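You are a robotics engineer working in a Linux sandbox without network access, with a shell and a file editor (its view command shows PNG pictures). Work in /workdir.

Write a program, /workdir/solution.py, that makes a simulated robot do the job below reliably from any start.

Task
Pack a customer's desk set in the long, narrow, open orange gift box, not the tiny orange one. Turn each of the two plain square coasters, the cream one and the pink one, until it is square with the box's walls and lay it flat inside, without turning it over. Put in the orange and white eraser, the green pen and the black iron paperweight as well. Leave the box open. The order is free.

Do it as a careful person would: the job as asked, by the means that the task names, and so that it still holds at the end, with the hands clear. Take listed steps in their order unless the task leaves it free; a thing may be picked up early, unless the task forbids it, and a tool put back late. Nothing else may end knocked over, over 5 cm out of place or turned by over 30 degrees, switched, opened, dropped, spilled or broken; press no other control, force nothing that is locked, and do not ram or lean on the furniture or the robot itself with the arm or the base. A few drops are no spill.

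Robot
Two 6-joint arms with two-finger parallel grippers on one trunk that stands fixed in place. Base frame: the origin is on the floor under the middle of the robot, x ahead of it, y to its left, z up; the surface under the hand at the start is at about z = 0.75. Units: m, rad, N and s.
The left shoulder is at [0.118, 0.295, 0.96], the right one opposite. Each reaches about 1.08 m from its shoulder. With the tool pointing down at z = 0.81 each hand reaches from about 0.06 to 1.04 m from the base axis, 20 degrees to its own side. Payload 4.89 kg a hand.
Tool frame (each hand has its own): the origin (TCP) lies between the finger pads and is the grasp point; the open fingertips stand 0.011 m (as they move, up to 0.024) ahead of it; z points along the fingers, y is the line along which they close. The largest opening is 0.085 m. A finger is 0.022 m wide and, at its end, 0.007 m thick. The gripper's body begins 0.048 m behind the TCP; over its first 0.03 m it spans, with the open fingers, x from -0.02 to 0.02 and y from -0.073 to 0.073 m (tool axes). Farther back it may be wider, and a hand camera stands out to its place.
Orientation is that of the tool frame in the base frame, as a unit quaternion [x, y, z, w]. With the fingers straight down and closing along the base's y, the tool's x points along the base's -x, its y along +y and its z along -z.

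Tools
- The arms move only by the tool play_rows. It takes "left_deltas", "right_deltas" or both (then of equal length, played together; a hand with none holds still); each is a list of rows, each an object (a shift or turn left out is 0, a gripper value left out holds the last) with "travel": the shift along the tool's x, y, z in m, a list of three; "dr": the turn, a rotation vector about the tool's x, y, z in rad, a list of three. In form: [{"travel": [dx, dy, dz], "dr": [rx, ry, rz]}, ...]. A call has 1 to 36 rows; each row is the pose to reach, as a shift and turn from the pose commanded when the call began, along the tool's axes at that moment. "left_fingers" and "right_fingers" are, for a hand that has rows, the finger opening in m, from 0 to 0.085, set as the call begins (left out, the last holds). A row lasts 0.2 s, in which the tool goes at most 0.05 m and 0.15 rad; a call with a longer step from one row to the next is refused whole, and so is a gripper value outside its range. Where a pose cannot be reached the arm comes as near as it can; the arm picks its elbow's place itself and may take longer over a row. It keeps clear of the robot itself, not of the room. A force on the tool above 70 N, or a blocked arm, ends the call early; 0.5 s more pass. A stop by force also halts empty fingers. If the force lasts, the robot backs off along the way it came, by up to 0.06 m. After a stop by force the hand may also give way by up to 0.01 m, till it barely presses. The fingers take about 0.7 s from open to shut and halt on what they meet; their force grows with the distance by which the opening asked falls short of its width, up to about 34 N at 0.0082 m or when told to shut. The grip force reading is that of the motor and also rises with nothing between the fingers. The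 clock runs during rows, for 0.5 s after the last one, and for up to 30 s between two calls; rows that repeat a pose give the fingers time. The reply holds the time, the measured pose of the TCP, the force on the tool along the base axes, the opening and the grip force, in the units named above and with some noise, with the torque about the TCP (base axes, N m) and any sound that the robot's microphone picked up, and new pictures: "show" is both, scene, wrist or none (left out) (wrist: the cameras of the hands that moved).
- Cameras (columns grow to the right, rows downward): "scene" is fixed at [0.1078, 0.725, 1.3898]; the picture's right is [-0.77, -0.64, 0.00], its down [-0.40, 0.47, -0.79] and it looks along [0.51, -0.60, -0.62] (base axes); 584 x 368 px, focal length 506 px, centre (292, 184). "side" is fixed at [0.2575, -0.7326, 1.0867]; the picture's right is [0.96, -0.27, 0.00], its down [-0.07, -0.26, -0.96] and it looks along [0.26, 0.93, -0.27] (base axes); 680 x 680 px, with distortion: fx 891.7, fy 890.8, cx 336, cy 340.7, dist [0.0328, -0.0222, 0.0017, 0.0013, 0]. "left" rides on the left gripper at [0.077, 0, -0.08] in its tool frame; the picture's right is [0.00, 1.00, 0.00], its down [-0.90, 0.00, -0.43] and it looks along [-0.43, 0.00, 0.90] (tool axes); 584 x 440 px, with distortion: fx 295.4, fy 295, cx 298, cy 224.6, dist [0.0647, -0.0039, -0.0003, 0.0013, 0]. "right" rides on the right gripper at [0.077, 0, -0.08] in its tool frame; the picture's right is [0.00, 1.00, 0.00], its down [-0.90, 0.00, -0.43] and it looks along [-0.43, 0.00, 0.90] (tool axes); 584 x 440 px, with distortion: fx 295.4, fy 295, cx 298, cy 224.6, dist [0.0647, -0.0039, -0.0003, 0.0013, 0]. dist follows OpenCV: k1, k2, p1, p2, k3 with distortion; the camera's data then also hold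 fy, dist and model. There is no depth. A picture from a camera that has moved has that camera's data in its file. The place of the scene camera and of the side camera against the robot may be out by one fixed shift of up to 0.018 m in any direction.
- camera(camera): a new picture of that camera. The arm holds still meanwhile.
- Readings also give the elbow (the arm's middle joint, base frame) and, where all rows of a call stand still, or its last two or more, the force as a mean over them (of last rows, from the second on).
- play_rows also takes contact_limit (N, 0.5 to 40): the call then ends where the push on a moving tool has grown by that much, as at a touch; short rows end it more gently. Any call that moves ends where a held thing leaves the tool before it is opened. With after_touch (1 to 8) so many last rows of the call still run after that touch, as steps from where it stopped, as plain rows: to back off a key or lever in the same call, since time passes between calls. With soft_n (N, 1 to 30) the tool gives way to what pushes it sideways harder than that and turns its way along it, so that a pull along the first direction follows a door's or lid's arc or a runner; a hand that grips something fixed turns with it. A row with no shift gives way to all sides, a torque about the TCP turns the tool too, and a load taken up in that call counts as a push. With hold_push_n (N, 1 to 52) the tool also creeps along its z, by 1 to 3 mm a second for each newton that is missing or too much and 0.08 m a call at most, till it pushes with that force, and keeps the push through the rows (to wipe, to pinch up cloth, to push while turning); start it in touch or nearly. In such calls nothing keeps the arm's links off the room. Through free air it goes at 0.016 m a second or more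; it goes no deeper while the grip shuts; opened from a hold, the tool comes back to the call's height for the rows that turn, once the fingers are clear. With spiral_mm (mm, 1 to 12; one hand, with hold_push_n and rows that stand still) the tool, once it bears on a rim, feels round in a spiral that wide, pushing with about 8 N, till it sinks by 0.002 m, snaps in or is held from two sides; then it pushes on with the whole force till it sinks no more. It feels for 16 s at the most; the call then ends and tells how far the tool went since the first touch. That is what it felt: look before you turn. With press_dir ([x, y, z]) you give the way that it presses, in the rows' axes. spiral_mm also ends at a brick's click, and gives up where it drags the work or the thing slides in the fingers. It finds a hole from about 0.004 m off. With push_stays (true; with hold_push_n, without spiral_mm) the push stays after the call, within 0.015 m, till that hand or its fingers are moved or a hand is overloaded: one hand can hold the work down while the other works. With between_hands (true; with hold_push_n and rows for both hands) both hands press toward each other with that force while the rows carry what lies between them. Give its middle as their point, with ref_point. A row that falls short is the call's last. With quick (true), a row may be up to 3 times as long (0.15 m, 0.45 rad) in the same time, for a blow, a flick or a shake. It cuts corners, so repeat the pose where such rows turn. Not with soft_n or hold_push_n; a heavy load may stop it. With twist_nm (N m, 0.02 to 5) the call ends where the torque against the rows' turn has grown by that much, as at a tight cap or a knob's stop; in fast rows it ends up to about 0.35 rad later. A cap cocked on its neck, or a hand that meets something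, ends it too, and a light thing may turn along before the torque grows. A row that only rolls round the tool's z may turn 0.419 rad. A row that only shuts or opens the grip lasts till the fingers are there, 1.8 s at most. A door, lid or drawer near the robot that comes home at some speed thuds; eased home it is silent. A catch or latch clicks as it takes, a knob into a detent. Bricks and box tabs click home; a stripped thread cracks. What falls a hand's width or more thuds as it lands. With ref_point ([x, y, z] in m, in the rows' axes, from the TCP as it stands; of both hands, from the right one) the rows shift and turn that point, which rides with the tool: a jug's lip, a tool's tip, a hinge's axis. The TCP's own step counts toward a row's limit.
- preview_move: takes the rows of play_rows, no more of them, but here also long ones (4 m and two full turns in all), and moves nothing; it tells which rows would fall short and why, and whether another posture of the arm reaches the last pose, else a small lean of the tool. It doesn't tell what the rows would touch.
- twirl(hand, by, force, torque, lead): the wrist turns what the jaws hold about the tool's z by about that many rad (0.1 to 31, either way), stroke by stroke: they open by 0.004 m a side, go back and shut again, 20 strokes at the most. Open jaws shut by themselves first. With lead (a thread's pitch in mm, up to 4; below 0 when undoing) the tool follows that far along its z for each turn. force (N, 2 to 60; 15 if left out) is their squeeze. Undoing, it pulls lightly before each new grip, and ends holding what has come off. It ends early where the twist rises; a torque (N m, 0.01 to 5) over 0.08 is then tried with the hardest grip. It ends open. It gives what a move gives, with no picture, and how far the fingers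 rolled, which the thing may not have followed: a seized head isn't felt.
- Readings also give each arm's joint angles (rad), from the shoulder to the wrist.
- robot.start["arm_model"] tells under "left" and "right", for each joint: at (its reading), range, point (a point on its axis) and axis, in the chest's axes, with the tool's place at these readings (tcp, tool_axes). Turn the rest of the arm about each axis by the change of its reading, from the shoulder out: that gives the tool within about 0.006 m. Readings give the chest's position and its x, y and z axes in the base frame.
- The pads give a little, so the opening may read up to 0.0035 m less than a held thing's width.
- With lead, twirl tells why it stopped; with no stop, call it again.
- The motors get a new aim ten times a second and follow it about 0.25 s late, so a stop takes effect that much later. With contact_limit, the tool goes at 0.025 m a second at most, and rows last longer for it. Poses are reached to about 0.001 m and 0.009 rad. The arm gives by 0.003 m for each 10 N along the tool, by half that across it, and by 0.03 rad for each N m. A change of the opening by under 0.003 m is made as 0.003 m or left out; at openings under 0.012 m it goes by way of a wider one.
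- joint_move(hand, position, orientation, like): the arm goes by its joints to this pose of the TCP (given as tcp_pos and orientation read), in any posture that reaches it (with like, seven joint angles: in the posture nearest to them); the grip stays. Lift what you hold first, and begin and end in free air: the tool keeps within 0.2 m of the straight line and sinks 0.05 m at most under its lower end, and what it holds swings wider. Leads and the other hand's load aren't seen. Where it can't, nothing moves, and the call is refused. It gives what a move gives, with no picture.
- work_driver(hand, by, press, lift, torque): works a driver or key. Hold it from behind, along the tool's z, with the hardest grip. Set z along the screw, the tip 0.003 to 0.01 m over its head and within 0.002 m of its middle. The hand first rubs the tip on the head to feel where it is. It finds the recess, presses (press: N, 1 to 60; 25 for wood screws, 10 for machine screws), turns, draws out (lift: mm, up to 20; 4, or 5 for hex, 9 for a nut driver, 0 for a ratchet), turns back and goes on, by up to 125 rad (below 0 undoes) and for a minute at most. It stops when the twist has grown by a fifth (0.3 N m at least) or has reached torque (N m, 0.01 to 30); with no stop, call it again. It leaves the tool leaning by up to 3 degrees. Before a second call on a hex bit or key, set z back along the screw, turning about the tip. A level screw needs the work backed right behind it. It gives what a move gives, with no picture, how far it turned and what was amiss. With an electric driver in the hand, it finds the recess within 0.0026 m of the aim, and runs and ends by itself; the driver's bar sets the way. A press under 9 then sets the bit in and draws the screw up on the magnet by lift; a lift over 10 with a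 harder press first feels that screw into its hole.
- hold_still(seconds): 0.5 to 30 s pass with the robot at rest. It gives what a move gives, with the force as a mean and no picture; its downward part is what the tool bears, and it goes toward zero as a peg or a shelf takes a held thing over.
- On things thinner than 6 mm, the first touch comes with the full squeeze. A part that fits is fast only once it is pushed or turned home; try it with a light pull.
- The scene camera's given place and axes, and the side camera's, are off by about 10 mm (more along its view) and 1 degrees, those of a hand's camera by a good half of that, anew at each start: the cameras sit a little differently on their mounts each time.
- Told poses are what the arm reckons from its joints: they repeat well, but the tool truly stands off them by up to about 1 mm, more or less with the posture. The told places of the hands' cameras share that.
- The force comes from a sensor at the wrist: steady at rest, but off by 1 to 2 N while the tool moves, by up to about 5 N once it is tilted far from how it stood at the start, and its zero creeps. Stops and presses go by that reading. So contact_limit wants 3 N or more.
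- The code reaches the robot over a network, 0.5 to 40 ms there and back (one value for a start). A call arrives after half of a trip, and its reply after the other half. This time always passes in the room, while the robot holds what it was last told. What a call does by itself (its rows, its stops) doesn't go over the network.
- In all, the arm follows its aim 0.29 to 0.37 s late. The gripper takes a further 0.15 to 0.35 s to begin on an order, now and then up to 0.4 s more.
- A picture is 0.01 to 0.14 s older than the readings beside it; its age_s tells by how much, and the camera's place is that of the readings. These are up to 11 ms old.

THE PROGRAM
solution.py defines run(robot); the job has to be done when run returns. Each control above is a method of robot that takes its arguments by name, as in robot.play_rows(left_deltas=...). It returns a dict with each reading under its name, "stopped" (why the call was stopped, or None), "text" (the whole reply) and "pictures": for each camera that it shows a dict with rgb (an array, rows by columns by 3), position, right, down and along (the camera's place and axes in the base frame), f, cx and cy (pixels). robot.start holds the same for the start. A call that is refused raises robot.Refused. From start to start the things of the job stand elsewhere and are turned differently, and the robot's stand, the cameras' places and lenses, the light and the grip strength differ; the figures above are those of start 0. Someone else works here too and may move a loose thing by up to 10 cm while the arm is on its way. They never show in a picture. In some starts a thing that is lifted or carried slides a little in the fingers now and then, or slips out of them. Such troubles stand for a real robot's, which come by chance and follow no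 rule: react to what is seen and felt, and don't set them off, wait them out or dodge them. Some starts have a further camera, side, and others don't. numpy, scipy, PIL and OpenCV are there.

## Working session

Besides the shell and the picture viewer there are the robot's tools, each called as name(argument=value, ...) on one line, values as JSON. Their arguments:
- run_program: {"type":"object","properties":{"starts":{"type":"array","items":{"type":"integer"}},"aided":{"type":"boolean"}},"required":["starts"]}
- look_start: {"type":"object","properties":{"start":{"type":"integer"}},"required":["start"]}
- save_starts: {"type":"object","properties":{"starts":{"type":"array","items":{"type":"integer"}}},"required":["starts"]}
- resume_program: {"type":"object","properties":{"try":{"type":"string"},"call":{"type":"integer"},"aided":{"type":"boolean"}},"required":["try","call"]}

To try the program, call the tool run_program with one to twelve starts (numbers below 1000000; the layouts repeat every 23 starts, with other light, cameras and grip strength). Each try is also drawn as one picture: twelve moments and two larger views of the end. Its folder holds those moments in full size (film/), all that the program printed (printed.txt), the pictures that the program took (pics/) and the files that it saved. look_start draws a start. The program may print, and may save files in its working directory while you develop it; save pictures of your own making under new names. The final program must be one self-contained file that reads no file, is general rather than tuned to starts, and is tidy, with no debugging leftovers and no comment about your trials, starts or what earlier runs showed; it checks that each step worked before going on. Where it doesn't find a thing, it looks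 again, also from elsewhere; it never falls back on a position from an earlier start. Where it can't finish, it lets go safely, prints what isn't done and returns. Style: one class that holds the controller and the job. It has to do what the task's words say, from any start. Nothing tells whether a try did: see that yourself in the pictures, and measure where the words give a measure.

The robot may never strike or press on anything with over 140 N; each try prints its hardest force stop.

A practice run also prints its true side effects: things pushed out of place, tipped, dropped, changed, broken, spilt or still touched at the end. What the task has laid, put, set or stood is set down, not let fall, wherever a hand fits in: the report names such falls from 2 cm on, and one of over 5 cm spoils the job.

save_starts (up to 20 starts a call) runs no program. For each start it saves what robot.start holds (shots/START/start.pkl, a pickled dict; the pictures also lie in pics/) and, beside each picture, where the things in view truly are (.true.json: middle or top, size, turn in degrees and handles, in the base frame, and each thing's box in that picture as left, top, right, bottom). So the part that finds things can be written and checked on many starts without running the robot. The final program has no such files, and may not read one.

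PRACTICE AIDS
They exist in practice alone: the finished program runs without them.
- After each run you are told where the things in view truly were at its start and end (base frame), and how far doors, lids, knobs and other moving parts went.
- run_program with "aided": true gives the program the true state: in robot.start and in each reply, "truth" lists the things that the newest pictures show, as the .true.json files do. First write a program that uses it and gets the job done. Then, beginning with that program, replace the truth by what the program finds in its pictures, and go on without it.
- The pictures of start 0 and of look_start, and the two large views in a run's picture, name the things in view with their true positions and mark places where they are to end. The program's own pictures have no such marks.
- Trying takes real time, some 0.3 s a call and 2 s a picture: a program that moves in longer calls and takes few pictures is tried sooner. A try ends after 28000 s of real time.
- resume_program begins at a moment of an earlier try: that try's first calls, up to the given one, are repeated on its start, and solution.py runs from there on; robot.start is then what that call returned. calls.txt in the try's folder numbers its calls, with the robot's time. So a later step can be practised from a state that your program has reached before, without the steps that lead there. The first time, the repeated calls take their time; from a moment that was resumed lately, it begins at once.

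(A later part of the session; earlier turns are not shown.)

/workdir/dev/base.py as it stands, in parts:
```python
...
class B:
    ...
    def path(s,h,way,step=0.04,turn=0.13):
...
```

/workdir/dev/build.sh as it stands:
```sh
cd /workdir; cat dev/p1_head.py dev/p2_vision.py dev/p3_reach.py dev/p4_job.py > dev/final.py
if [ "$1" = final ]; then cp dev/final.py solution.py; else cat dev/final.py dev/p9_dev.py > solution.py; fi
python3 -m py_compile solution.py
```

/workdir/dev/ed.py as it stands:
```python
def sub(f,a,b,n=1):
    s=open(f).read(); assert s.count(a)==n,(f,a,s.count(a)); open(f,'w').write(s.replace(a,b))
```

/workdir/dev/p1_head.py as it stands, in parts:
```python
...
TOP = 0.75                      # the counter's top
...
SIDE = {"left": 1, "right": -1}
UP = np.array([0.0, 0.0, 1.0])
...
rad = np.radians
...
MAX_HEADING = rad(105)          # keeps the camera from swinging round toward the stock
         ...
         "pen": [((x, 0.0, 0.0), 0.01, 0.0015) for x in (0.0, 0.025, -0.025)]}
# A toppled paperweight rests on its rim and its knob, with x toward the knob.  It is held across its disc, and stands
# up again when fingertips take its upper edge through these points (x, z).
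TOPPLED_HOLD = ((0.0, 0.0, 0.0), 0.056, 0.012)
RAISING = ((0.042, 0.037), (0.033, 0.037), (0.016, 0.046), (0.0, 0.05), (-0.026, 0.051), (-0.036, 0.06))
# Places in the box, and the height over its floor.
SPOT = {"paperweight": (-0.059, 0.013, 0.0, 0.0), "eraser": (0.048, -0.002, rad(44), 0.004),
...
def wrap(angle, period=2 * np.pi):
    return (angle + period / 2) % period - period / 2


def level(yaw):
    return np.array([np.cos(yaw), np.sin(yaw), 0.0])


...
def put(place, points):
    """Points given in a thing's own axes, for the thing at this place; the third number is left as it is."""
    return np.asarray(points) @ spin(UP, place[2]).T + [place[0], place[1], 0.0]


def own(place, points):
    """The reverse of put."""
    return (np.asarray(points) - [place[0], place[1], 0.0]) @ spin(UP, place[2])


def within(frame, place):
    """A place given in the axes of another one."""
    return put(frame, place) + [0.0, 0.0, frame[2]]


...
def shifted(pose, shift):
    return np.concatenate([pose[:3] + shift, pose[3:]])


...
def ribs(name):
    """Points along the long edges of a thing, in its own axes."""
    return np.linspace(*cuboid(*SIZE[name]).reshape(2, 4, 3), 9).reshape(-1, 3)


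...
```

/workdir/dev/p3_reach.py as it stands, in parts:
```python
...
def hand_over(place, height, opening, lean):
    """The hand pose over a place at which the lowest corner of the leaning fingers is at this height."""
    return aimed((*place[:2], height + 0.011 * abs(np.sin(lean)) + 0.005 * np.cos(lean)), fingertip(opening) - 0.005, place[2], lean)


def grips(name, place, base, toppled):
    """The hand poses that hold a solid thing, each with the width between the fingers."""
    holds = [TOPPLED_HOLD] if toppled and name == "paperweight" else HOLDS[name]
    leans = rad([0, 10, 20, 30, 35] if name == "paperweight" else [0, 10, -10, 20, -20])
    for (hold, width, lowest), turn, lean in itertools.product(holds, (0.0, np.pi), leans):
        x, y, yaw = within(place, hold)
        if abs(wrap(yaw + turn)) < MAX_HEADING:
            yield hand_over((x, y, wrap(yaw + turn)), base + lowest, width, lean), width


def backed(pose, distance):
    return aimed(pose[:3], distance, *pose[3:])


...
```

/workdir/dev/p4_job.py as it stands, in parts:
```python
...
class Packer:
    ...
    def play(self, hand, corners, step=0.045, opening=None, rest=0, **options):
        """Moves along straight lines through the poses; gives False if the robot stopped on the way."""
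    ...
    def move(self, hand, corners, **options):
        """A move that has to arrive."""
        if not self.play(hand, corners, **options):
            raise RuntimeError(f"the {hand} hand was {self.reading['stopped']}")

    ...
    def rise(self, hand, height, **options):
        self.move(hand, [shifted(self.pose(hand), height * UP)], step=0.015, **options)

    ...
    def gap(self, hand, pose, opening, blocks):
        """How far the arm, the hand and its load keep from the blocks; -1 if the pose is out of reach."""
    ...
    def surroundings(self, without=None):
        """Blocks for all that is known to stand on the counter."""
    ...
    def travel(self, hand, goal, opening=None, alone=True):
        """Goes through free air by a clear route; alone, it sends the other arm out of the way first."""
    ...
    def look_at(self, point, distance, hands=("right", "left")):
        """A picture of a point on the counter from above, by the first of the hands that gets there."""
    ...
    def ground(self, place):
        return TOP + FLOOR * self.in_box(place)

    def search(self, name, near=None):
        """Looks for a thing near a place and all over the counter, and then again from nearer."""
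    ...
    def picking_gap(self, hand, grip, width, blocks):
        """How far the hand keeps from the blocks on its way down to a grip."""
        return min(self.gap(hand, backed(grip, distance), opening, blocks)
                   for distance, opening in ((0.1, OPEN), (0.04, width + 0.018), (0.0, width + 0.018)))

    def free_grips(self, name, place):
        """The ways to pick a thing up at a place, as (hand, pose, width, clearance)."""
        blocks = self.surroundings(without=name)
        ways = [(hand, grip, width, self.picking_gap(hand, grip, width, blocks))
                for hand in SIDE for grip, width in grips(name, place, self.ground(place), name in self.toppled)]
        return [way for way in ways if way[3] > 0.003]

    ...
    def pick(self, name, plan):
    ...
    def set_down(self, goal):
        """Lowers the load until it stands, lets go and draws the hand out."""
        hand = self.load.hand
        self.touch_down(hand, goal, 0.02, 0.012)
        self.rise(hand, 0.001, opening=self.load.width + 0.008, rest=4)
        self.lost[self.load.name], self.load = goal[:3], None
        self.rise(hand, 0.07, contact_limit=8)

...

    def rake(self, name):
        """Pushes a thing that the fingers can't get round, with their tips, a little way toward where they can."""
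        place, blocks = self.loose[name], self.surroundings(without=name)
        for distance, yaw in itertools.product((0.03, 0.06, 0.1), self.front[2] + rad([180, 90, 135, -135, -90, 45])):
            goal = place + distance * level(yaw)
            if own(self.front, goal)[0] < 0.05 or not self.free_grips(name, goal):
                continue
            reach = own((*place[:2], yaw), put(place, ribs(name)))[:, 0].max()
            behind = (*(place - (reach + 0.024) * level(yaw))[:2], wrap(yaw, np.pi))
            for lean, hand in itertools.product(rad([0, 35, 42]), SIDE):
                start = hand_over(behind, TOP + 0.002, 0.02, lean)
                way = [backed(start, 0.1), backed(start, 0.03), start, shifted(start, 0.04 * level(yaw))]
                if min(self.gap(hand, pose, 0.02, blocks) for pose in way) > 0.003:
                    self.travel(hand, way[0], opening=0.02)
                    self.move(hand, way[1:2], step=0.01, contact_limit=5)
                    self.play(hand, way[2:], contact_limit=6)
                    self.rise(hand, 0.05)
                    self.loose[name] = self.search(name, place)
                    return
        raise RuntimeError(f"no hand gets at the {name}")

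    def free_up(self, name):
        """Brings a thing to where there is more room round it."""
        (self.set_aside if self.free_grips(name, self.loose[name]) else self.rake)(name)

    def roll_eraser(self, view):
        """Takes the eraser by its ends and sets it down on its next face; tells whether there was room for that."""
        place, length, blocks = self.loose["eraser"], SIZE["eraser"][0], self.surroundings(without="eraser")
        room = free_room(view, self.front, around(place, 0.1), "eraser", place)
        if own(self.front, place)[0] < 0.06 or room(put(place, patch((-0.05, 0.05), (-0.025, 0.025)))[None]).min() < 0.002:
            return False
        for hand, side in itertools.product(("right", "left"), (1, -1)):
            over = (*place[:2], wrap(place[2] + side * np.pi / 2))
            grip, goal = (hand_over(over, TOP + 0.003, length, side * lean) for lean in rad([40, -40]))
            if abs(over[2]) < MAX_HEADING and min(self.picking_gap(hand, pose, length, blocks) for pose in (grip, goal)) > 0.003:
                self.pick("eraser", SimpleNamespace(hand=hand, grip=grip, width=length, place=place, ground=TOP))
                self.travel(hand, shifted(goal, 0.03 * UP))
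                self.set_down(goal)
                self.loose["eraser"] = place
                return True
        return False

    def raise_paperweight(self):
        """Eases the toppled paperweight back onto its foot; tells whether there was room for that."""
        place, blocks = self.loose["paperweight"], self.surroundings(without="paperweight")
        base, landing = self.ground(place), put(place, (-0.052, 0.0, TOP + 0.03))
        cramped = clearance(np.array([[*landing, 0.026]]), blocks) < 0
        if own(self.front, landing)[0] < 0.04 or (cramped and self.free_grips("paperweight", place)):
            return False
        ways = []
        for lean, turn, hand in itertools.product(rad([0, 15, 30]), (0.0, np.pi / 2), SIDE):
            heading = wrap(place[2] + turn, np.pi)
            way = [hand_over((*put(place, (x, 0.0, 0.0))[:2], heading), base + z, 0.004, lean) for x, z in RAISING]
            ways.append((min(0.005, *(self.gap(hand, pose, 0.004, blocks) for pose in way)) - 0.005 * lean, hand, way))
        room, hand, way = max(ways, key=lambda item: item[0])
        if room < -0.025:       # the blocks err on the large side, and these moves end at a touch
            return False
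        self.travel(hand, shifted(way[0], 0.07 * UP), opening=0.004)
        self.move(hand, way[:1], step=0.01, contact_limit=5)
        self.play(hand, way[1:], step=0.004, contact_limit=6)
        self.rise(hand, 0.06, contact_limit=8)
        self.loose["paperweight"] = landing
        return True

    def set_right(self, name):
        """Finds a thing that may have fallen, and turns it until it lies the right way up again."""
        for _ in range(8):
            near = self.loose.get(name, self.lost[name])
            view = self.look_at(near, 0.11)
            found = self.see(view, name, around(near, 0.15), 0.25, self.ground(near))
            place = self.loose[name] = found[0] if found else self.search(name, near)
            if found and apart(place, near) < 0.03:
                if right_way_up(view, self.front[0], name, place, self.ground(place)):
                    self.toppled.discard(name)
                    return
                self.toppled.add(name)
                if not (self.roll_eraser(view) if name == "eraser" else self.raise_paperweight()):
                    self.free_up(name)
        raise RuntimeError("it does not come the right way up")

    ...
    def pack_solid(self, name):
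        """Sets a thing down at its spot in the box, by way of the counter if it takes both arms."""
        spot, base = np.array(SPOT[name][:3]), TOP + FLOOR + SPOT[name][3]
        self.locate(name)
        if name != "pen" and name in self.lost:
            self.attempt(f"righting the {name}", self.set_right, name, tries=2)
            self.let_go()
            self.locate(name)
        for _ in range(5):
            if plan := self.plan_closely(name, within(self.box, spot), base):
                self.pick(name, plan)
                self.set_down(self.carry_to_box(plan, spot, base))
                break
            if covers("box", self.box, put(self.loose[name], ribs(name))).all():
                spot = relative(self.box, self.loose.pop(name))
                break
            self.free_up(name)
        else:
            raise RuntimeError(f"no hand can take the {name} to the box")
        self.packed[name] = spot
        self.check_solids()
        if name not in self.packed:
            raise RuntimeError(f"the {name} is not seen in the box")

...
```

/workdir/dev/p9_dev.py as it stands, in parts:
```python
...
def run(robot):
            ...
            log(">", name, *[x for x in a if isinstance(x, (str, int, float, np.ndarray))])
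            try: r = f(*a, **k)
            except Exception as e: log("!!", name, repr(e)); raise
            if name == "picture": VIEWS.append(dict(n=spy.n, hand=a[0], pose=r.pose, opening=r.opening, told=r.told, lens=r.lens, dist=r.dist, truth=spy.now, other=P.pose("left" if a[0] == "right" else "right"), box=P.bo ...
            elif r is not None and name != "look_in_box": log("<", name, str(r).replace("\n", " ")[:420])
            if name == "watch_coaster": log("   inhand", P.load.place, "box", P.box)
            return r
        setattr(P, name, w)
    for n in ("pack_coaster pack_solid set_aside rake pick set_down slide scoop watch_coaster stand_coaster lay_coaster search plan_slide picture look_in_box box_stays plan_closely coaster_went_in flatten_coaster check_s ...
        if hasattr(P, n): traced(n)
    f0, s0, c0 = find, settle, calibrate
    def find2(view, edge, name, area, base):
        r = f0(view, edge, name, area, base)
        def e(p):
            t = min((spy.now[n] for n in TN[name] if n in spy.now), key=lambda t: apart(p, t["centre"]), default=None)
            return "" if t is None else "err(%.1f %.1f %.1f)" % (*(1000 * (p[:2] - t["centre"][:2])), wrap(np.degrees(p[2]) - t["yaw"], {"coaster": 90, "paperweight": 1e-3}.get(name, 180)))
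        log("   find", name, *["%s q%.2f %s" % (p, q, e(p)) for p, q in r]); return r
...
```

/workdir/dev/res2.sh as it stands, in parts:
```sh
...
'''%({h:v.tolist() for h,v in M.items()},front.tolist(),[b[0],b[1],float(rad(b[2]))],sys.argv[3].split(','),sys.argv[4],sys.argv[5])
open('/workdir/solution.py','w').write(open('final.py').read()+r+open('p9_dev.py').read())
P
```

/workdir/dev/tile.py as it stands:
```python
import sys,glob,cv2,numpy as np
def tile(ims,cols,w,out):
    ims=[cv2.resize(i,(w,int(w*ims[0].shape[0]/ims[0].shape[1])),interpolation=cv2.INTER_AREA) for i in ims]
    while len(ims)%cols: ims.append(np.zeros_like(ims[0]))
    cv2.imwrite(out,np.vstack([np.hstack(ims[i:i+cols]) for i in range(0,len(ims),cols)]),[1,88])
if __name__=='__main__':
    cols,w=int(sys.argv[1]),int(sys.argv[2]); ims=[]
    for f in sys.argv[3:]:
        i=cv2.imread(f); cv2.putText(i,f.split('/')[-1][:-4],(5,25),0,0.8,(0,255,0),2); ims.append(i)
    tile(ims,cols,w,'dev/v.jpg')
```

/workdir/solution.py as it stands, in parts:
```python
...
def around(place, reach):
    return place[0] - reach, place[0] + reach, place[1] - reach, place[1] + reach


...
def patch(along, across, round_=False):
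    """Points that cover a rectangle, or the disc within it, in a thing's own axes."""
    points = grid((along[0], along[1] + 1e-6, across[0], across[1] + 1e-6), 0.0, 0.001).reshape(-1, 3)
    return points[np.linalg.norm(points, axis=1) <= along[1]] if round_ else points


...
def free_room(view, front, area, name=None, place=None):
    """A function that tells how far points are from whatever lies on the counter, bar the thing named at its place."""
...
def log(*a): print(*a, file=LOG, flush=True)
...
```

```bash
cd /workdir; sed 's/box\[.*eraser\[[^]]*\]//' runs/035_start60/log.txt | cut -c1-200 | grep -v "picture" | head -50
```

```text
> pack_solid paperweight
> search paperweight [ 0.64  -0.258  0.   ]
  #1 move<travel r 9 t92 {'right_fingers': 0.085} [ 0.6855 -0.2584  1.0056] [  0. -10.   0.] F [-0.9, -0.4, 0.2] w 0.0851 g 0.1  
  #3 camera right  y-112 t0 paperweight[0.682, -0.204, 0.766] y-57 t127
   find paperweight [ 0.6901 -0.1957  3.9995] q0.58 err(8.1 8.3 0.0)
< search [ 0.6901 -0.1957  3.9995]
> set_right paperweight
  #4 move<travel r 9 t96 {'right_fingers': 0.085} [ 0.6512 -0.1965  0.8528] [ 0. 20. -0.] F [0.6, -0.6, 0.4] w 0.0851 g 0.0  
  #6 camera right
   find paperweight [ 0.6904 -0.1975  3.9573] q0.43 err(8.4 6.5 -0.0)
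   right_way_up paperweight False
> raise_paperweight
  #7 move<travel r 18 t101  [ 0.4005 -0.6501  1.1008] [0. 0. 0.] F [-0.2, -0.2, -0.1] w 0.0851 g 0.1  
  #8 move<travel l 20 t107 {'left_fingers': 0.004} [ 0.6447 -0.178   1.1028] [-41.  29.  -0.] F [0.3, -0.3, -0.1] w 0.0049 g 0.0  
  #9 move<travel l 6 t110  [ 0.6546 -0.2222  0.8838] [-43.  30.   0.] F [0.9, -0.4, 0.6] w 0.0049 g 0.1  
  #10 move<raise_paperweight l 8 t113 {'contact_limit': 5} [ 0.654  -0.221   0.8133] [-43.  30.  -0.] F [1.1, 0.0, 0.0] w 0.0049 g 0.1  
  #11 raise_paperweight<w l 20 t118 {'contact_limit': 6} [ 0.7012 -0.172   0.8301] [-43.  30.   0.] F [-0.5, -0.9, 3.5] w 0.0046 g 0.0  
  #12 raise_paperweight<w l 4 t119 {'contact_limit': 6} [ 0.7079 -0.1645  0.8346] [-43.  30.   0.] F [0.8, -0.3, 0.0] w 0.0049 g 0.1  
  #13 move<rise l 5 t122 {'contact_limit': 8} [ 0.7077 -0.1645  0.8938] [-43.  30.   0.] F [1.2, -0.1, -0.7] w 0.0049 g 0.1  
< raise_paperweight True
  #14 move<travel l 17 t126 {'left_fingers': 0.085} [ 0.7443 -0.1217  0.8525] [  0. -10. -20.] F [2.0, -0.3, 0.6] w 0.0851 g 0.0  
  #16 camera left paperweight[0.692, -0.192, 0.766] y-67 t127
   find paperweight [ 0.7027 -0.1846  3.8312] q0.55 err(10.7 7.4 0.0)
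  #17 move<travel l 20 t132  [0.4019 0.6512 1.0975] [ 0. -0. -0.] F [0.5, -0.6, -0.3] w 0.0851 g 0.1  
  #18 move<travel r 18 t136 {'right_fingers': 0.085} [ 0.6393 -0.1848  0.8399] [-0. 35. -0.] F [0.9, -1.7, 0.6] w 0.0851 g 0.1  
  #20 camera right
   find paperweight [ 0.6895 -0.1884  3.5281] q0.21 err(-2.5 3.6 -0.0) [ 0.7391 -0.1904  5.3295] q0.16 err(47.1 1.6 -0.0)
> search paperweight [ 0.7027 -0.1846  3.8312]
  #21 move<travel r 11 t140 {'right_fingers': 0.085} [ 0.7482 -0.1846  1.0059] [  0. -10.   0.] F [0.0, -0.3, -0.2] w 0.0851 g 0.0  
  #23 camera right
   find paperweight [ 0.701  -0.1852  3.8343] q0.59 err(9.0 6.8 -0.0)
< search [ 0.701  -0.1852  3.8343]
  #24 move<travel r 11 t144 {'right_fingers': 0.085} [ 0.6376 -0.1852  0.8401] [ 0. 35.  0.] F [1.5, -0.7, 0.5] w 0.0851 g 0.0  
  #26 camera right
   find paperweight [ 0.6893 -0.1884  3.5364] q0.22 err(-2.7 3.6 0.0) [ 0.7646 -0.1907  0.1103] q0.13 err(72.6 1.3 -0.0) [ 0.7163 -0.1788  0.0646] q0.11 err(24.3 13.2 0.0)
> search paperweight [ 0.701  -0.1852  3.8343]
  #27 move<travel r 11 t148 {'right_fingers': 0.085} [ 0.7464 -0.1847  1.0062] [  0. -10.   0.] F [0.1, 0.2, 0.4] w 0.0851 g 0.0  
  #29 camera right
   find paperweight [ 0.7012 -0.1862  3.7406] q0.57 err(9.2 5.8 -0.0)
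< search [ 0.7012 -0.1862  3.7406]
  #30 move<travel r 11 t152 {'right_fingers': 0.085} [ 0.6368 -0.1861  0.8412] [ 0. 35. -0.] F [1.5, -0.9, 0.6] w 0.0851 g 0.1  
  #32 camera right
   find paperweight [ 0.68   -0.1892  5.1453] q0.22 err(-12.0 2.8 0.0) [ 0.7482 -0.1931  5.3968] q0.20 err(56.2 -1.1 0.0) [ 0.7071 -0.1815  4.1096] q0.14 err(15.1 10.5 0.0)
> search paperweight [ 0.7012 -0.1862  3.7406]
  #33 move<travel r 11 t156 {'right_fingers': 0.085} [ 0.7457 -0.1869  1.0075] [ -0. -10.   0.] F [-0.4, -0.1, 0.0] w 0.0851 g 0.1  
  #35 camera right
   find paperweight [ 0.7011 -0.1853  3.8371] q0.57 err(9.1 6.7 -0.0)
< search [ 0.7011 -0.1853  3.8371]
  #36 move<travel r 11 t160 {'right_fingers': 0.085} [ 0.6374 -0.1852  0.8397] [ 0. 35. -0.] F [0.8, -1.3, 0.7] w 0.0851 g 0.0  
  #38 camera right
```

```bash
cd /workdir; sed 's/box\[.*eraser\[[^]]*\]//' runs/035_start60/log.txt | grep "raise_paperweight<\|move<raise\|paperweight\[\|right_way" | cut -c1-170 | head -70; python3 - <<'E'
import glob,sys; sys.path.insert(0,'dev')
from tile import tile
import cv2
F=sorted(glob.glob('runs/035_start60/pics/*.png'),key=lambda f:int(f.split('/')[-1].split('_')[0]))
F=F[1:5]+F[-2:]
tile([cv2.imread(f) for f in F],3,500,'dev/v.jpg')
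E
```

```text
  #3 camera right  y-112 t0 paperweight[0.682, -0.204, 0.766] y-57 t127
   right_way_up paperweight False
  #10 move<raise_paperweight l 8 t113 {'contact_limit': 5} [ 0.654  -0.221   0.8133] [-43.  30.  -0.] F [1.1, 0.0, 0.0] w 0.0049 g 0.1  
  #11 raise_paperweight<w l 20 t118 {'contact_limit': 6} [ 0.7012 -0.172   0.8301] [-43.  30.   0.] F [-0.5, -0.9, 3.5] w 0.0046 g 0.0  
  #12 raise_paperweight<w l 4 t119 {'contact_limit': 6} [ 0.7079 -0.1645  0.8346] [-43.  30.   0.] F [0.8, -0.3, 0.0] w 0.0049 g 0.1  
  #16 camera left paperweight[0.692, -0.192, 0.766] y-67 t127
   right_way_up paperweight False
  #131 move<raise_paperweight l 7 t295 {'contact_limit': 5} [ 0.6543 -0.2055  0.8111] [-66.   0.  -0.] F [0.2, -0.7, -0.5] w 0.003 g 0.1  
  #132 raise_paperweight<w l 20 t299 {'contact_limit': 6} [ 0.698  -0.1861  0.8262] [-66.   0.  -0.] F [-1.0, -1.1, 2.1] w 0.0034 g 0.0 stopped in row 16 (left hand): TOU
  #136 camera left paperweight[0.694, -0.187, 0.766] y-71 t127
   right_way_up paperweight False
  #143 move<raise_paperweight l 7 t332 {'contact_limit': 5} [ 0.6844 -0.1422  0.8111] [-87.   0.  -0.] F [0.0, -0.6, -0.8] w 0.0034 g 0.1  
  #144 raise_paperweight<w l 20 t337 {'contact_limit': 6} [ 0.6888 -0.2113  0.8276] [-86.   0.   0.] F [0.0, 0.0, -0.5] w 0.0034 g 0.1  
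  #145 raise_paperweight<w l 3 t338 {'contact_limit': 6} [ 0.6888 -0.2183  0.8337] [-87.  -0.   0.] F [-0.2, 1.1, -0.7] w 0.0034 g 0.3  
  #151 camera right paperweight[0.693, -0.187, 0.766] y-69 t127
   right_way_up paperweight False
  #157 move<raise_paperweight l 7 t368 {'contact_limit': 5} [ 0.68   -0.2194  0.8386] [-0. 15.  0.] F [-0.4, -0.7, 0.8] w 0.0034 g 0.1 stopped in row 6 (left hand): TOUCH
   right_way_up paperweight False
  #165 move<raise_paperweight l 8 t397 {'contact_limit': 5} [ 0.6721 -0.2139  0.8107] [-31.  -0.   0.] F [0.1, -0.7, -0.1] w 0.0034 g 0.1  
  #166 raise_paperweight<w l 20 t402 {'contact_limit': 6} [ 0.7026 -0.1646  0.8287] [-31.  -0.   0.] F [0.8, -1.0, -0.3] w 0.0034 g 0.1 stopped in row 19 (left hand): TOU
  #170 camera left paperweight[0.697, -0.175, 0.766] y-78 t127
   right_way_up paperweight False
  #178 move<raise_paperweight l 7 t433 {'contact_limit': 5} [ 0.6747 -0.1983  0.8129] [-27.  15.   0.] F [0.8, -0.8, 0.4] w 0.0049 g 0.1  
  #179 raise_paperweight<w l 20 t438 {'contact_limit': 6} [ 0.7061 -0.138   0.8282] [-28.  15.  -0.] F [0.1, -1.8, 2.7] w 0.0042 g 0.6  
  #180 raise_paperweight<w l 4 t439 {'contact_limit': 6} [ 0.7102 -0.1296  0.8354] [-27.  15.  -0.] F [-0.2, -0.6, 0.1] w 0.0042 g 0.0  
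  #184 camera left paperweight[0.699, -0.171, 0.766] y-81 t127
   right_way_up paperweight False
  #189 move<raise_paperweight l 8 t455 {'contact_limit': 5} [ 0.6807 -0.1932  0.8136] [-33.  15.  -0.] F [0.5, -1.1, 0.7] w 0.0049 g 0.1  
  #190 raise_paperweight<w l 20 t460 {'contact_limit': 6} [ 0.7187 -0.1371  0.83  ] [-33.  15.   0.] F [-0.8, -1.3, 5.1] w 0.0049 g 0.0  
  #191 raise_paperweight<w l 4 t461 {'contact_limit': 6} [ 0.7242 -0.1273  0.834 ] [-33.  15.   0.] F [0.6, -0.8, -0.4] w 0.0049 g 0.0  
  #195 camera left paperweight[0.702, -0.165, 0.766] y-86 t127
   right_way_up paperweight False
  #200 move<raise_paperweight l 8 t477 {'contact_limit': 5} [ 0.6867 -0.1887  0.8118] [-36.   0.  -0.] F [0.2, -1.3, 0.2] w 0.003 g 0.1  
  #201 raise_paperweight<w l 20 t482 {'contact_limit': 6} [ 0.7274 -0.1341  0.825 ] [-37.   0.  -0.] F [-0.5, -0.8, -0.7] w 0.003 g 0.1  
  #202 raise_paperweight<w l 4 t483 {'contact_limit': 6} [ 0.7325 -0.1262  0.8344] [-37.  -0.  -0.] F [0.5, -0.7, -1.2] w 0.003 g 0.1  
  #206 camera left paperweight[0.713, -0.149, 0.766] y-89 t127
   right_way_up paperweight False
  #211 move<raise_paperweight l 8 t499 {'contact_limit': 5} [ 0.6883 -0.1647  0.813 ] [-40.  30.  -0.] F [1.0, -0.3, 0.6] w 0.0042 g 0.0  
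  #212 raise_paperweight<w l 20 t504 {'contact_limit': 6} [ 0.7317 -0.1126  0.8277] [-41.  30.   0.] F [0.9, -1.2, 0.3] w 0.0042 g 0.1  
  #213 raise_paperweight<w l 4 t505 {'contact_limit': 6} [ 0.7388 -0.1053  0.837 ] [-40.  30.  -0.] F [0.7, -0.8, -0.2] w 0.0042 g 0.0  
  #219 camera right paperweight[0.717, -0.148, 0.766] y-99 t127
   right_way_up paperweight False
  #226 move<raise_paperweight r 7 t545 {'contact_limit': 5} [ 0.6894 -0.1473  0.8111] [-1.  0.  0.] F [-0.2, -0.4, 0.6] w 0.0042 g 0.1  
  #227 raise_paperweight<w r 20 t549 {'contact_limit': 6} [ 0.7571 -0.1479  0.8254] [-1. -0.  0.] F [-1.1, -0.6, 0.2] w 0.0042 g 0.1  
  #228 raise_paperweight<w r 4 t551 {'contact_limit': 6} [ 0.7667 -0.1478  0.8342] [-0.  0.  0.] F [-0.6, -0.2, -0.1] w 0.0042 g 0.0  
  #234 camera left paperweight[0.821, -0.161, 0.77] y-130 t0
   right_way_up paperweight True
   right_way_up paperweight True
   right_way_up paperweight True
   right_way_up paperweight True
   right_way_up paperweight True
   right_way_up paperweight True
```

View /workdir/dev/v.jpg

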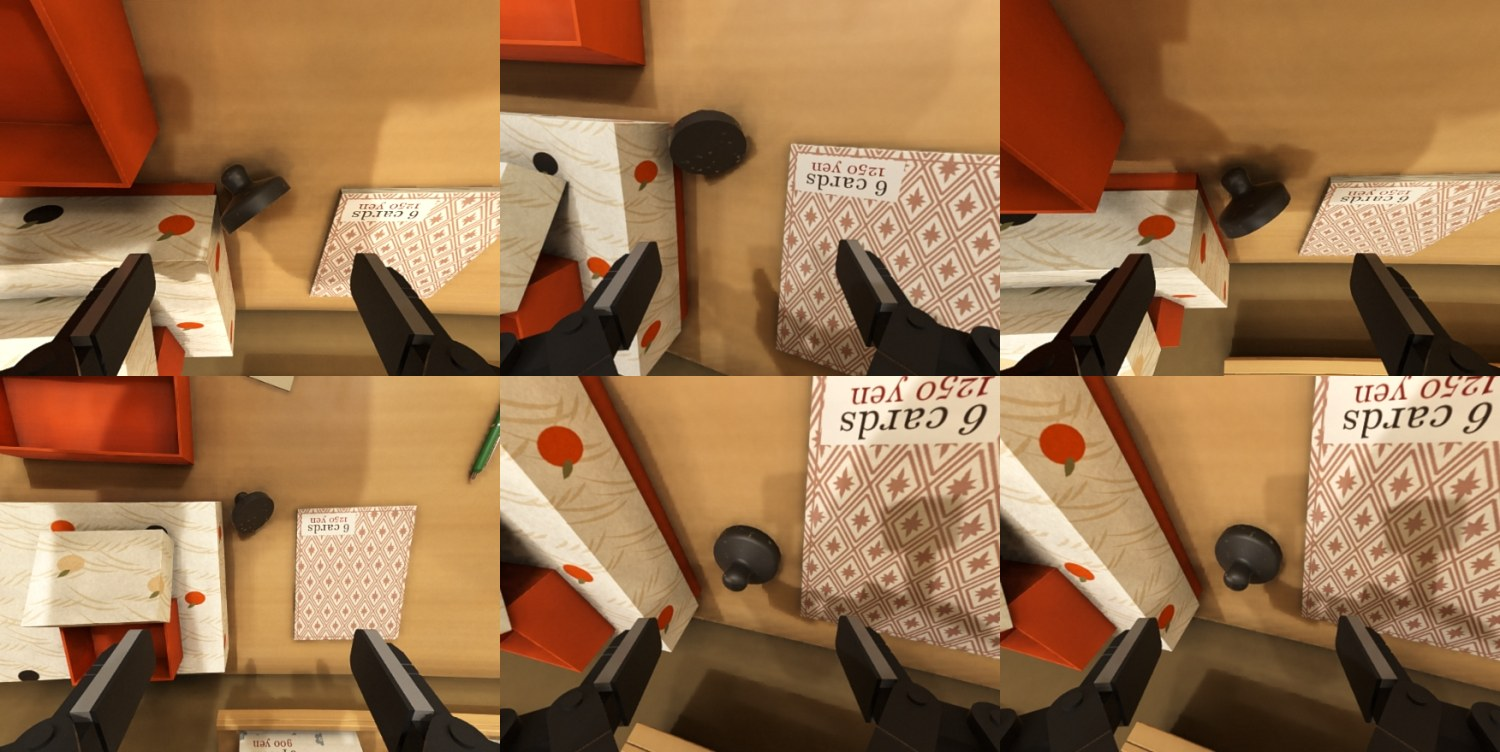

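```bash
cd /workdir/dev; python3 - <<'E'
from ed import sub
sub('p1_head.py','((0.042, 0.037), (0.033, 0.037), (0.016, 0.046), (0.0, 0.05), (-0.026, 0.051), (-0.036, 0.06))','((0.042, 0.031), (0.012, 0.036), (0.0, 0.043), (-0.026, 0.047), (-0.038, 0.057))')
sub('p4_job.py','view = self.look_at(near, 0.11)','view = self.look_at(near, 0.11 if name == "eraser" else 0.21)')
sub('p4_job.py','''        for lean, turn, hand in itertools.product(rad([0, 15, 30]), (0.0, np.pi / 2), SIDE):
''','''        for (turn, lean), hand in itertools.product(rad([(0, 0), (90, 0), (0, 15), (0, 30)]), SIDE):
''')
E
cd ..; sh dev/res2.sh 018_start60 0.586,-0.358,89.3 "" paperweight 0.64,-0.258; python3 -m py_compile solution.py
cat > dev/rl.sh <<'E'
sed 's/box\[.*eraser\[[^]]*\]//' /workdir/runs/$1/log.txt | grep "raise_paperweight<\|move<raise\|paperweight\[\|right_way\|find pap\|> pick\|> set_aside\|> rake\|!!" | cut -c1-170 | head -${2:-40}
E
```

```text
(no output)
```

resume_program(try="018_start60", call=50, aided=true)

```text
start 60: the program ran to its end; ended at 279 s after 82 calls; force stops 0; side effects: paperweight was dropped, not set down; picture: runs/036_start60/film.png
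truly, at the start (base frame, m): cream pulp coaster middle [0.51, -0.172, 0.751], turned 163.0 degrees; small persimmon gift box top [0.587, -0.358, 0.753], turned 89.0 degrees; pink pulp coaster middle [0.501, -0.008, 0.751], turned 91.0 degrees; pen middle [0.596, 0.099, 0.755], turned 168.0 degrees; eraser middle [0.496, 0.263, 0.756], turned -112.0 degrees; iron paperweight middle [0.837, 0.188, 0.77], turned -16.0 degrees; orange trinket box lid middle [0.758, -0.323, 0.857], turned -88.0 degrees; small persimmon gift box middle [0.587, -0.358, 0.778], turned 89.0 degrees; large persimmon gift box lid middle [0.79, -0.355, 0.794], turned -89.0 degrees; orange trinket box middle [0.832, -0.32, 0.841], turned -88.0 degrees; large persimmon gift box middle [0.79, -0.355, 0.784], turned -89.0 degrees; lozenge postcard pack middle [0.929, -0.382, 1.054], turned -90.0 degrees; grass greeting card pack middle [0.635, 0.26, 0.753], turned -91.0 degrees; blossom letter envelope pack middle [0.927, -0.141, 0.967], turned -90.0 degrees; small persimmon gift box lid middle [0.65, -0.58, 0.772], turned 0.0 degrees; fern letter envelope pack middle [0.926, -0.155, 1.162], turned -90.0 degrees
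truly, at the end (base frame, m): cream pulp coaster middle [0.51, -0.172, 0.751], turned 163.0 degrees; small persimmon gift box top [0.587, -0.358, 0.753], turned 89.0 degrees; pink pulp coaster middle [0.501, -0.008, 0.751], turned 91.0 degrees; pen middle [0.596, 0.099, 0.755], turned 168.0 degrees; eraser middle [0.496, 0.263, 0.756], turned -112.0 degrees; iron paperweight middle [0.868, -0.174, 0.77], turned -47.0 degrees; small black vine gift box lid middle [0.558, -0.79, 0.787], turned -92.0 degrees; fern greeting card pack middle [0.53, 0.75, 0.753], turned -90.0 degrees; black trinket box lid middle [0.687, -0.782, 0.861], turned -89.0 degrees; small black vine gift box middle [0.558, -0.79, 0.778], turned -92.0 degrees; wave greeting card pack middle [0.532, 0.51, 0.753], turned -90.0 degrees; small persimmon gift box lid middle [0.65, -0.58, 0.772], turned 0.0 degrees; blossom greeting card pack middle [0.632, 0.55, 0.753], turned -87.0 degrees
paperweight: no hand gets at the paperweight
paperweight: no hand gets at the paperweight
paperweight: no hand gets at the paperweight
paperweight: no hand gets at the paperweight
paperweight: no hand gets at the paperweight
paperweight: no hand gets at the paperweight
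paperweight: no hand gets at the paperweight
paperweight: no hand gets at the paperweight
Not packed: paperweight, eraser, pen
```

```bash
cd /workdir; sh dev/rl.sh 036_start60 30; sh dev/res2.sh 018_start57 0.612,-0.2347,112.8 "" paperweight 0.62,-0.17
```

```text
  #3 camera right  y-112 t0 paperweight[0.682, -0.204, 0.766] y-57 t127
   find paperweight [ 0.6901 -0.1957  3.9995] q0.58 err(8.1 8.3 0.0)
   find paperweight [ 0.6899 -0.196   3.9532] q0.61 err(7.9 8.0 0.0) [ 0.6707 -0.3315  3.7535] q0.15 err(-11.3 -127.5 0.0)
   right_way_up paperweight False
  #9 move<raise_paperweight l 8 t109 {'contact_limit': 5} [ 0.6611 -0.2266  0.8049] [-43.   0.  -0.] F [0.1, -0.8, -0.3] w 0.0049 g 0.0  
  #10 raise_paperweight<w l 20 t114 {'contact_limit': 6} [ 0.7098 -0.1741  0.8241] [-43.  -0.   0.] F [0.3, -0.5, -1.2] w 0.0046 g 0.2  
  #11 raise_paperweight<w l 3 t115 {'contact_limit': 6} [ 0.7156 -0.1688  0.8317] [-43.  -0.   0.] F [0.2, -1.4, -1.1] w 0.0049 g 0.1  
  #16 camera right paperweight[0.715, -0.168, 0.766] y-60 t127
   find paperweight [ 0.7237 -0.159   3.9808] q0.66 err(8.7 9.0 -0.0) [ 0.658  -0.2831  0.8238] q0.11 err(-57.0 -115.1 0.0)
   right_way_up paperweight False
  #19 move<raise_paperweight l 7 t141 {'contact_limit': 5} [ 0.6955 -0.1904  0.8054] [-42.   0.   0.] F [0.2, -0.5, 0.0] w 0.0049 g 0.1  
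  #20 raise_paperweight<w l 20 t146 {'contact_limit': 6} [ 0.7436 -0.1366  0.8231] [-42.   0.  -0.] F [0.3, -1.0, -0.6] w 0.0046 g 0.0  
  #21 raise_paperweight<w l 3 t147 {'contact_limit': 6} [ 0.7492 -0.1312  0.8308] [-42.   0.   0.] F [-0.2, -1.1, -0.5] w 0.0049 g 0.1  
  #26 camera right paperweight[0.754, -0.132, 0.766] y-72 t127
   find paperweight [ 0.7641 -0.1251  3.7625] q0.53 err(10.1 6.9 -0.0)
   right_way_up paperweight False
  #29 move<raise_paperweight l 7 t173 {'contact_limit': 5} [ 0.7302 -0.1487  0.8051] [36.  0. -0.] F [-0.2, -0.9, 0.0] w 0.0049 g 0.0  
  #30 raise_paperweight<w l 20 t177 {'contact_limit': 6} [ 0.7881 -0.1088  0.8237] [36. -0.  0.] F [-0.5, -1.3, -0.3] w 0.0042 g 0.1  
  #31 raise_paperweight<w l 3 t178 {'contact_limit': 6} [ 0.7949 -0.1025  0.8313] [36. -0. -0.] F [0.0, -0.6, -0.9] w 0.0042 g 0.0  
  #36 camera right paperweight[0.777, -0.126, 0.766] y-69 t127
   find paperweight [ 0.7882 -0.1203  3.6022] q0.52 err(11.2 5.7 0.0)
   find paperweight [ 0.7879 -0.1207  3.5978] q0.48 err(10.9 5.3 -0.0)
   right_way_up paperweight False
  #41 move<raise_paperweight r 8 t201 {'contact_limit': 5} [ 0.7497 -0.1392  0.8052] [26. -0. -0.] F [0.1, -0.1, 0.2] w 0.0042 g 0.1  
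  #42 raise_paperweight<w r 20 t205 {'contact_limit': 6} [ 0.814  -0.1077  0.8239] [26.  0.  0.] F [-0.2, -0.4, -0.4] w 0.0034 g 0.1  
  #43 raise_paperweight<w r 3 t206 {'contact_limit': 6} [ 0.822  -0.1041  0.8309] [26.  0.  0.] F [-0.3, -0.4, -0.3] w 0.0042 g 0.0  
  #47 camera right paperweight[0.797, -0.115, 0.766] y-71 t127
   find paperweight [ 0.8077 -0.1107  3.5377] q0.30 err(10.7 4.3 -0.0) [ 0.9357 -0.214   3.4861] q0.09 err(138.7 -99.0 -0.0)
   right_way_up paperweight False
  #50 move<raise_paperweight l 8 t226 {'contact_limit': 5} [ 0.7653 -0.1284  0.8067] [23. 15. -0.] F [0.0, -0.6, -0.3] w 0.0042 g 0.2  
```

resume_program(try="018_start57", call=51, aided=true)

```text
start 57: the program ran to its end; ended at 1272 s after 562 calls; force stops 0; side effects: paperweight tipped; paperweight was dropped, not set down; iron paperweight was let fall 6 cm into its place; picture: runs/037_start57/film.png
truly, at the start (base frame, m): cream pulp coaster middle [0.589, -0.024, 0.751], turned -97.0 degrees; small persimmon gift box top [0.612, -0.233, 0.753], turned 113.0 degrees; pink pulp coaster middle [0.567, 0.098, 0.751], turned -161.0 degrees; pen middle [0.589, 0.214, 0.755], turned -22.0 degrees; eraser middle [0.558, 0.383, 0.756], turned 154.0 degrees; iron paperweight middle [0.89, 0.262, 0.77], turned 68.0 degrees; small persimmon gift box middle [0.612, -0.233, 0.778], turned 113.0 degrees; orange trinket box lid middle [0.808, -0.223, 0.857], turned -88.0 degrees; grass greeting card pack middle [0.685, 0.36, 0.753], turned -91.0 degrees; wave greeting card pack middle [0.582, 0.61, 0.753], turned -90.0 degrees; vine greeting card pack middle [0.8, 0.42, 0.753], turned -88.0 degrees; large persimmon gift box lid middle [0.84, -0.255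, 0.794], turned -89.0 degrees; orange trinket box middle [0.882, -0.22, 0.841], turned -88.0 degrees; large persimmon gift box middle [0.84, -0.255, 0.784], turned -89.0 degrees; blossom greeting card pack middle [0.682, 0.65, 0.753], turned -87.0 degrees; grass letter envelope pack middle [0.977, 0.417, 1.163], turned -90.0 degrees
truly, at the end (base frame, m): cream pulp coaster middle [0.589, -0.024, 0.751], turned -97.0 degrees; small persimmon gift box top [0.612, -0.233, 0.753], turned 113.0 degrees; pink pulp coaster middle [0.567, 0.098, 0.751], turned -161.0 degrees; pen middle [0.589, 0.214, 0.755], turned -22.0 degrees; eraser middle [0.558, 0.383, 0.756], turned 154.0 degrees; iron paperweight middle [0.599, -0.185, 0.769], turned -107.0 degrees; small black vine gift box lid middle [0.608, -0.69, 0.787], turned -92.0 degrees; small black vine gift box middle [0.608, -0.69, 0.778], turned -92.0 degrees; wave greeting card pack middle [0.582, 0.61, 0.753], turned -90.0 degrees; black trinket box lid middle [0.737, -0.682, 0.861], turned -89.0 degrees; fern greeting card pack middle [0.58, 0.85, 0.753], turned -90.0 degrees; blossom greeting card pack middle [0.682, 0.65, 0.753], turned -87.0 degrees
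paperweight: no paperweight is to be seen
paperweight: no paperweight is to be seen
paperweight: no paperweight is to be seen
paperweight: no paperweight is to be seen
paperweight: no paperweight is to be seen
paperweight: no paperweight is to be seen
paperweight: no paperweight is to be seen
paperweight: no paperweight is to be seen
Not packed: paperweight, eraser, pen
```

```bash
cd /workdir; sh dev/rl.sh 037_start57 30
```

```text
  #5 camera right  y154 t0 paperweight[0.599, -0.185, 0.769] y-107 t127
   find paperweight [ 0.6097 -0.1803  3.5922] q0.34 err(10.7 4.7 -0.0)
   find paperweight [ 0.6116 -0.1985 -0.0218] q0.25 err(12.6 -13.5 0.0)
   find paperweight
   find paperweight [ 0.6097 -0.1781  3.5467] q0.25 err(10.7 6.9 -0.0)
   find paperweight
   find paperweight
   find paperweight
   find paperweight
   find paperweight
   find paperweight [ 0.6109 -0.1801  3.5741] q0.26 err(11.9 4.9 -0.0)
   find paperweight [ 0.5995 -0.2061  5.807 ] q0.20 err(0.5 -21.1 -0.0)
   find paperweight
   find paperweight [ 0.6107 -0.1777  3.6259] q0.16 err(11.7 7.3 0.0)
   find paperweight
   find paperweight
   find paperweight
   find paperweight
   find paperweight
!! search RuntimeError('no paperweight is to be seen')
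!! pack_solid RuntimeError('no paperweight is to be seen')
   find paperweight [ 0.6093 -0.1803  3.3875] q0.41 err(10.3 4.7 0.0)
   find paperweight [ 0.6116 -0.1984 -0.0329] q0.28 err(12.6 -13.4 0.0)
   find paperweight
   find paperweight [ 0.6114 -0.1775  3.9682] q0.22 err(12.4 7.5 0.0)
   find paperweight
   find paperweight
   find paperweight
   find paperweight
   find paperweight
```

```bash
cd /workdir/dev; python3 - <<'E'
from ed import sub
s=open('p1_head.py').read()
a=s.index('# A toppled paperweight rests'); b=s.index('# Places in the box')
s=s[:a]+'''# The holds by which toppled things are rolled back; the paperweight then rests on rim and knob, with x toward the knob.
ROLL_HOLD = {"paperweight": ((0.0, 0.0, 0.0), 0.056, 0.012), "eraser": ((0.0, 0.0, rad(-90)), 0.062, 0.003)}
'''+s[b:]
open('p1_head.py','w').write(s)
sub('p3_reach.py','[TOPPLED_HOLD] if toppled and name == "paperweight"','[ROLL_HOLD[name]] if toppled and name == "paperweight"')
f='p4_job.py'
s=open(f).read()
a=s.index('    def roll_eraser(self'); b=s.index('    def set_right(')
s=s[:a]+'''    def roll(self, name, view):
        """Takes a toppled thing and sets it down most of a quarter turn on; tells whether there was room for that."""
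        place, (hold, width, lowest), blocks = self.loose[name], ROLL_HOLD[name], self.surroundings(without=name)
        room, across = free_room(view, self.front, around(place, 0.1), name, place), within(place, hold)
        swept = put(across, patch((-0.025, 0.025), (-width / 2 - 0.019, width / 2 + 0.019)))
        if own(self.front, place)[0] < 0.06 or room(swept[None]).min() < 0.002:
            return False
        for hand, (turn, lean) in itertools.product(("right", "left"), rad([(0, 40), (180, -40)])):
            over = (*across[:2], wrap(across[2] + turn))
            grip, goal = (hand_over(over, TOP + lowest, width, side * lean) for side in (-1, 1))
            if abs(over[2]) < MAX_HEADING and min(self.picking_gap(hand, pose, width, blocks) for pose in (grip, goal)) > 0.003:
                self.pick(name, SimpleNamespace(hand=hand, grip=grip, width=width, place=place, ground=TOP))
                self.travel(hand, shifted(goal, 0.03 * UP))
                self.set_down(goal)
                self.loose[name] = place
                return True
        return False

'''+s[b:]
a=s.index('    def rake(self'); b=s.index('    def free_up(')
s=s[:a]+'''    def rake(self, name):
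        """Pushes a thing that the fingers can't get round, with their tips, a little way toward where they can."""
        place, things = self.loose[name], self.surroundings(without=name)[len(self.fixed):]
        yaws, height = self.front[2] + rad([180, 90, 135, -135, -90, 45]), 0.002
        if name == "paperweight" and name in self.toppled:      # it rolls unless pushed at its upper edge, over the knob
            yaws, height = [place[2] + np.pi], 0.032
        for leeway, distance, yaw in itertools.product((0.0, 0.025), (0.03, 0.06, 0.1), yaws):
            goal = place + distance * level(yaw)
            if own(self.front, goal)[0] < 0.05 or not self.free_grips(name, goal):
                continue
            reach = own((*place[:2], yaw), put(place, ribs(name)))[:, 0].max()
            behind = (*(place - (reach + 0.024) * level(yaw))[:2], wrap(yaw, np.pi))
            for lean, hand in itertools.product(rad([0, 20, 35, 42]), SIDE):
                start = hand_over(behind, self.ground(place) + height, 0.02, lean)
                way = [backed(start, 0.1), backed(start, 0.03), start, shifted(start, 0.04 * level(yaw))]
                if all(min(self.gap(hand, pose, 0.02, things), self.gap(hand, pose, 0.02, self.fixed) + allowed) > 0.003
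                       for pose, allowed in zip(way, [0.0] + 3 * [leeway])):
                    self.travel(hand, way[0], opening=0.02)
                    self.move(hand, way[1:2], step=0.01, contact_limit=5)
                    self.play(hand, way[2:], contact_limit=6)
                    self.rise(hand, 0.05, contact_limit=8)
                    self.loose[name] = self.search(name, place)
                    return
        raise RuntimeError(f"no hand gets at the {name}")

'''+s[b:]
open(f,'w').write(s)
sub(f,'if not (self.roll_eraser(view) if name == "eraser" else self.raise_paperweight()):','if not self.roll(name, view):')
sub(f,'if name != "pen" and name in self.lost:','if name in ROLL_HOLD and name in self.lost:')
sub(f,'and turns it until it lies','and rolls it until it lies')
sub('p9_dev.py','roll_eraser raise_paperweight set_right','roll set_right')
sub('rl.sh','raise_paperweight<\\|move<raise','rake<\\|<rake\\|> roll\\|< roll')
E
cd ..; sh dev/res2.sh 018_start60 0.586,-0.358,89.3 "" paperweight 0.64,-0.258; python3 -m py_compile solution.py
```

```text
(no output)
```

resume_program(try="018_start60", call=50, aided=true)

```text
start 60: the program ran to its end; ended at 137 s after 52 calls; force stops 0; side effects: paperweight tipped; paperweight was dropped, not set down; iron paperweight was let fall 10 cm into its place; picture: runs/038_start60/film.png
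truly, at the start (base frame, m): cream pulp coaster middle [0.51, -0.172, 0.751], turned 163.0 degrees; small persimmon gift box top [0.587, -0.358, 0.753], turned 89.0 degrees; pink pulp coaster middle [0.501, -0.008, 0.751], turned 91.0 degrees; pen middle [0.596, 0.099, 0.755], turned 168.0 degrees; eraser middle [0.496, 0.263, 0.756], turned -112.0 degrees; iron paperweight middle [0.837, 0.188, 0.77], turned -16.0 degrees; orange trinket box lid middle [0.758, -0.323, 0.857], turned -88.0 degrees; small persimmon gift box middle [0.587, -0.358, 0.778], turned 89.0 degrees; large persimmon gift box lid middle [0.79, -0.355, 0.794], turned -89.0 degrees; orange trinket box middle [0.832, -0.32, 0.841], turned -88.0 degrees; large persimmon gift box middle [0.79, -0.355, 0.784], turned -89.0 degrees; lozenge postcard pack middle [0.929, -0.382, 1.054], turned -90.0 degrees; grass greeting card pack middle [0.635, 0.26, 0.753], turned -91.0 degrees; blossom letter envelope pack middle [0.927, -0.141, 0.967], turned -90.0 degrees; small persimmon gift box lid middle [0.65, -0.58, 0.772], turned 0.0 degrees; fern letter envelope pack middle [0.926, -0.155, 1.162], turned -90.0 degrees
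truly, at the end (base frame, m): cream pulp coaster middle [0.51, -0.172, 0.751], turned 163.0 degrees; small persimmon gift box top [0.587, -0.358, 0.753], turned 89.0 degrees; pink pulp coaster middle [0.501, -0.008, 0.751], turned 91.0 degrees; pen middle [0.596, 0.099, 0.755], turned 168.0 degrees; eraser middle [0.496, 0.263, 0.756], turned -112.0 degrees; iron paperweight middle [0.682, -0.204, 0.766], turned -57.0 degrees; small black vine gift box lid middle [0.558, -0.79, 0.787], turned -92.0 degrees; black trinket box lid middle [0.687, -0.782, 0.861], turned -89.0 degrees; small black vine gift box middle [0.558, -0.79, 0.778], turned -92.0 degrees; wave greeting card pack middle [0.532, 0.51, 0.753], turned -90.0 degrees; small persimmon gift box lid middle [0.65, -0.58, 0.772], turned 0.0 degrees; blossom greeting card pack middle [0.632, 0.55, 0.753], turned -87.0 degrees
righting the paperweight: no hand gets at the paperweight
righting the paperweight: no hand gets at the paperweight
paperweight: no hand gets at the paperweight
righting the paperweight: no hand gets at the paperweight
righting the paperweight: no hand gets at the paperweight
paperweight: no hand gets at the paperweight
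righting the paperweight: no hand gets at the paperweight
righting the paperweight: no hand gets at the paperweight
paperweight: no hand gets at the paperweight
righting the paperweight: no hand gets at the paperweight
righting the paperweight: no hand gets at the paperweight
paperweight: no hand gets at the paperweight
righting the paperweight: no hand gets at the paperweight
righting the paperweight: no hand gets at the paperweight
paperweight: no hand gets at the paperweight
righting the paperweight: no hand gets at the paperweight
righting the paperweight: no hand gets at the paperweight
paperweight: no hand gets at the paperweight
righting the paperweight: no hand gets at the paperweight
righting the paperweight: no hand gets at the paperweight
paperweight: no hand gets at the paperweight
righting the paperweight: no hand gets at the paperweight
righting the paperweight: no hand gets at the paperweight
paperweight: no hand gets at the paperweight
Not packed: paperweight, eraser, pen
```

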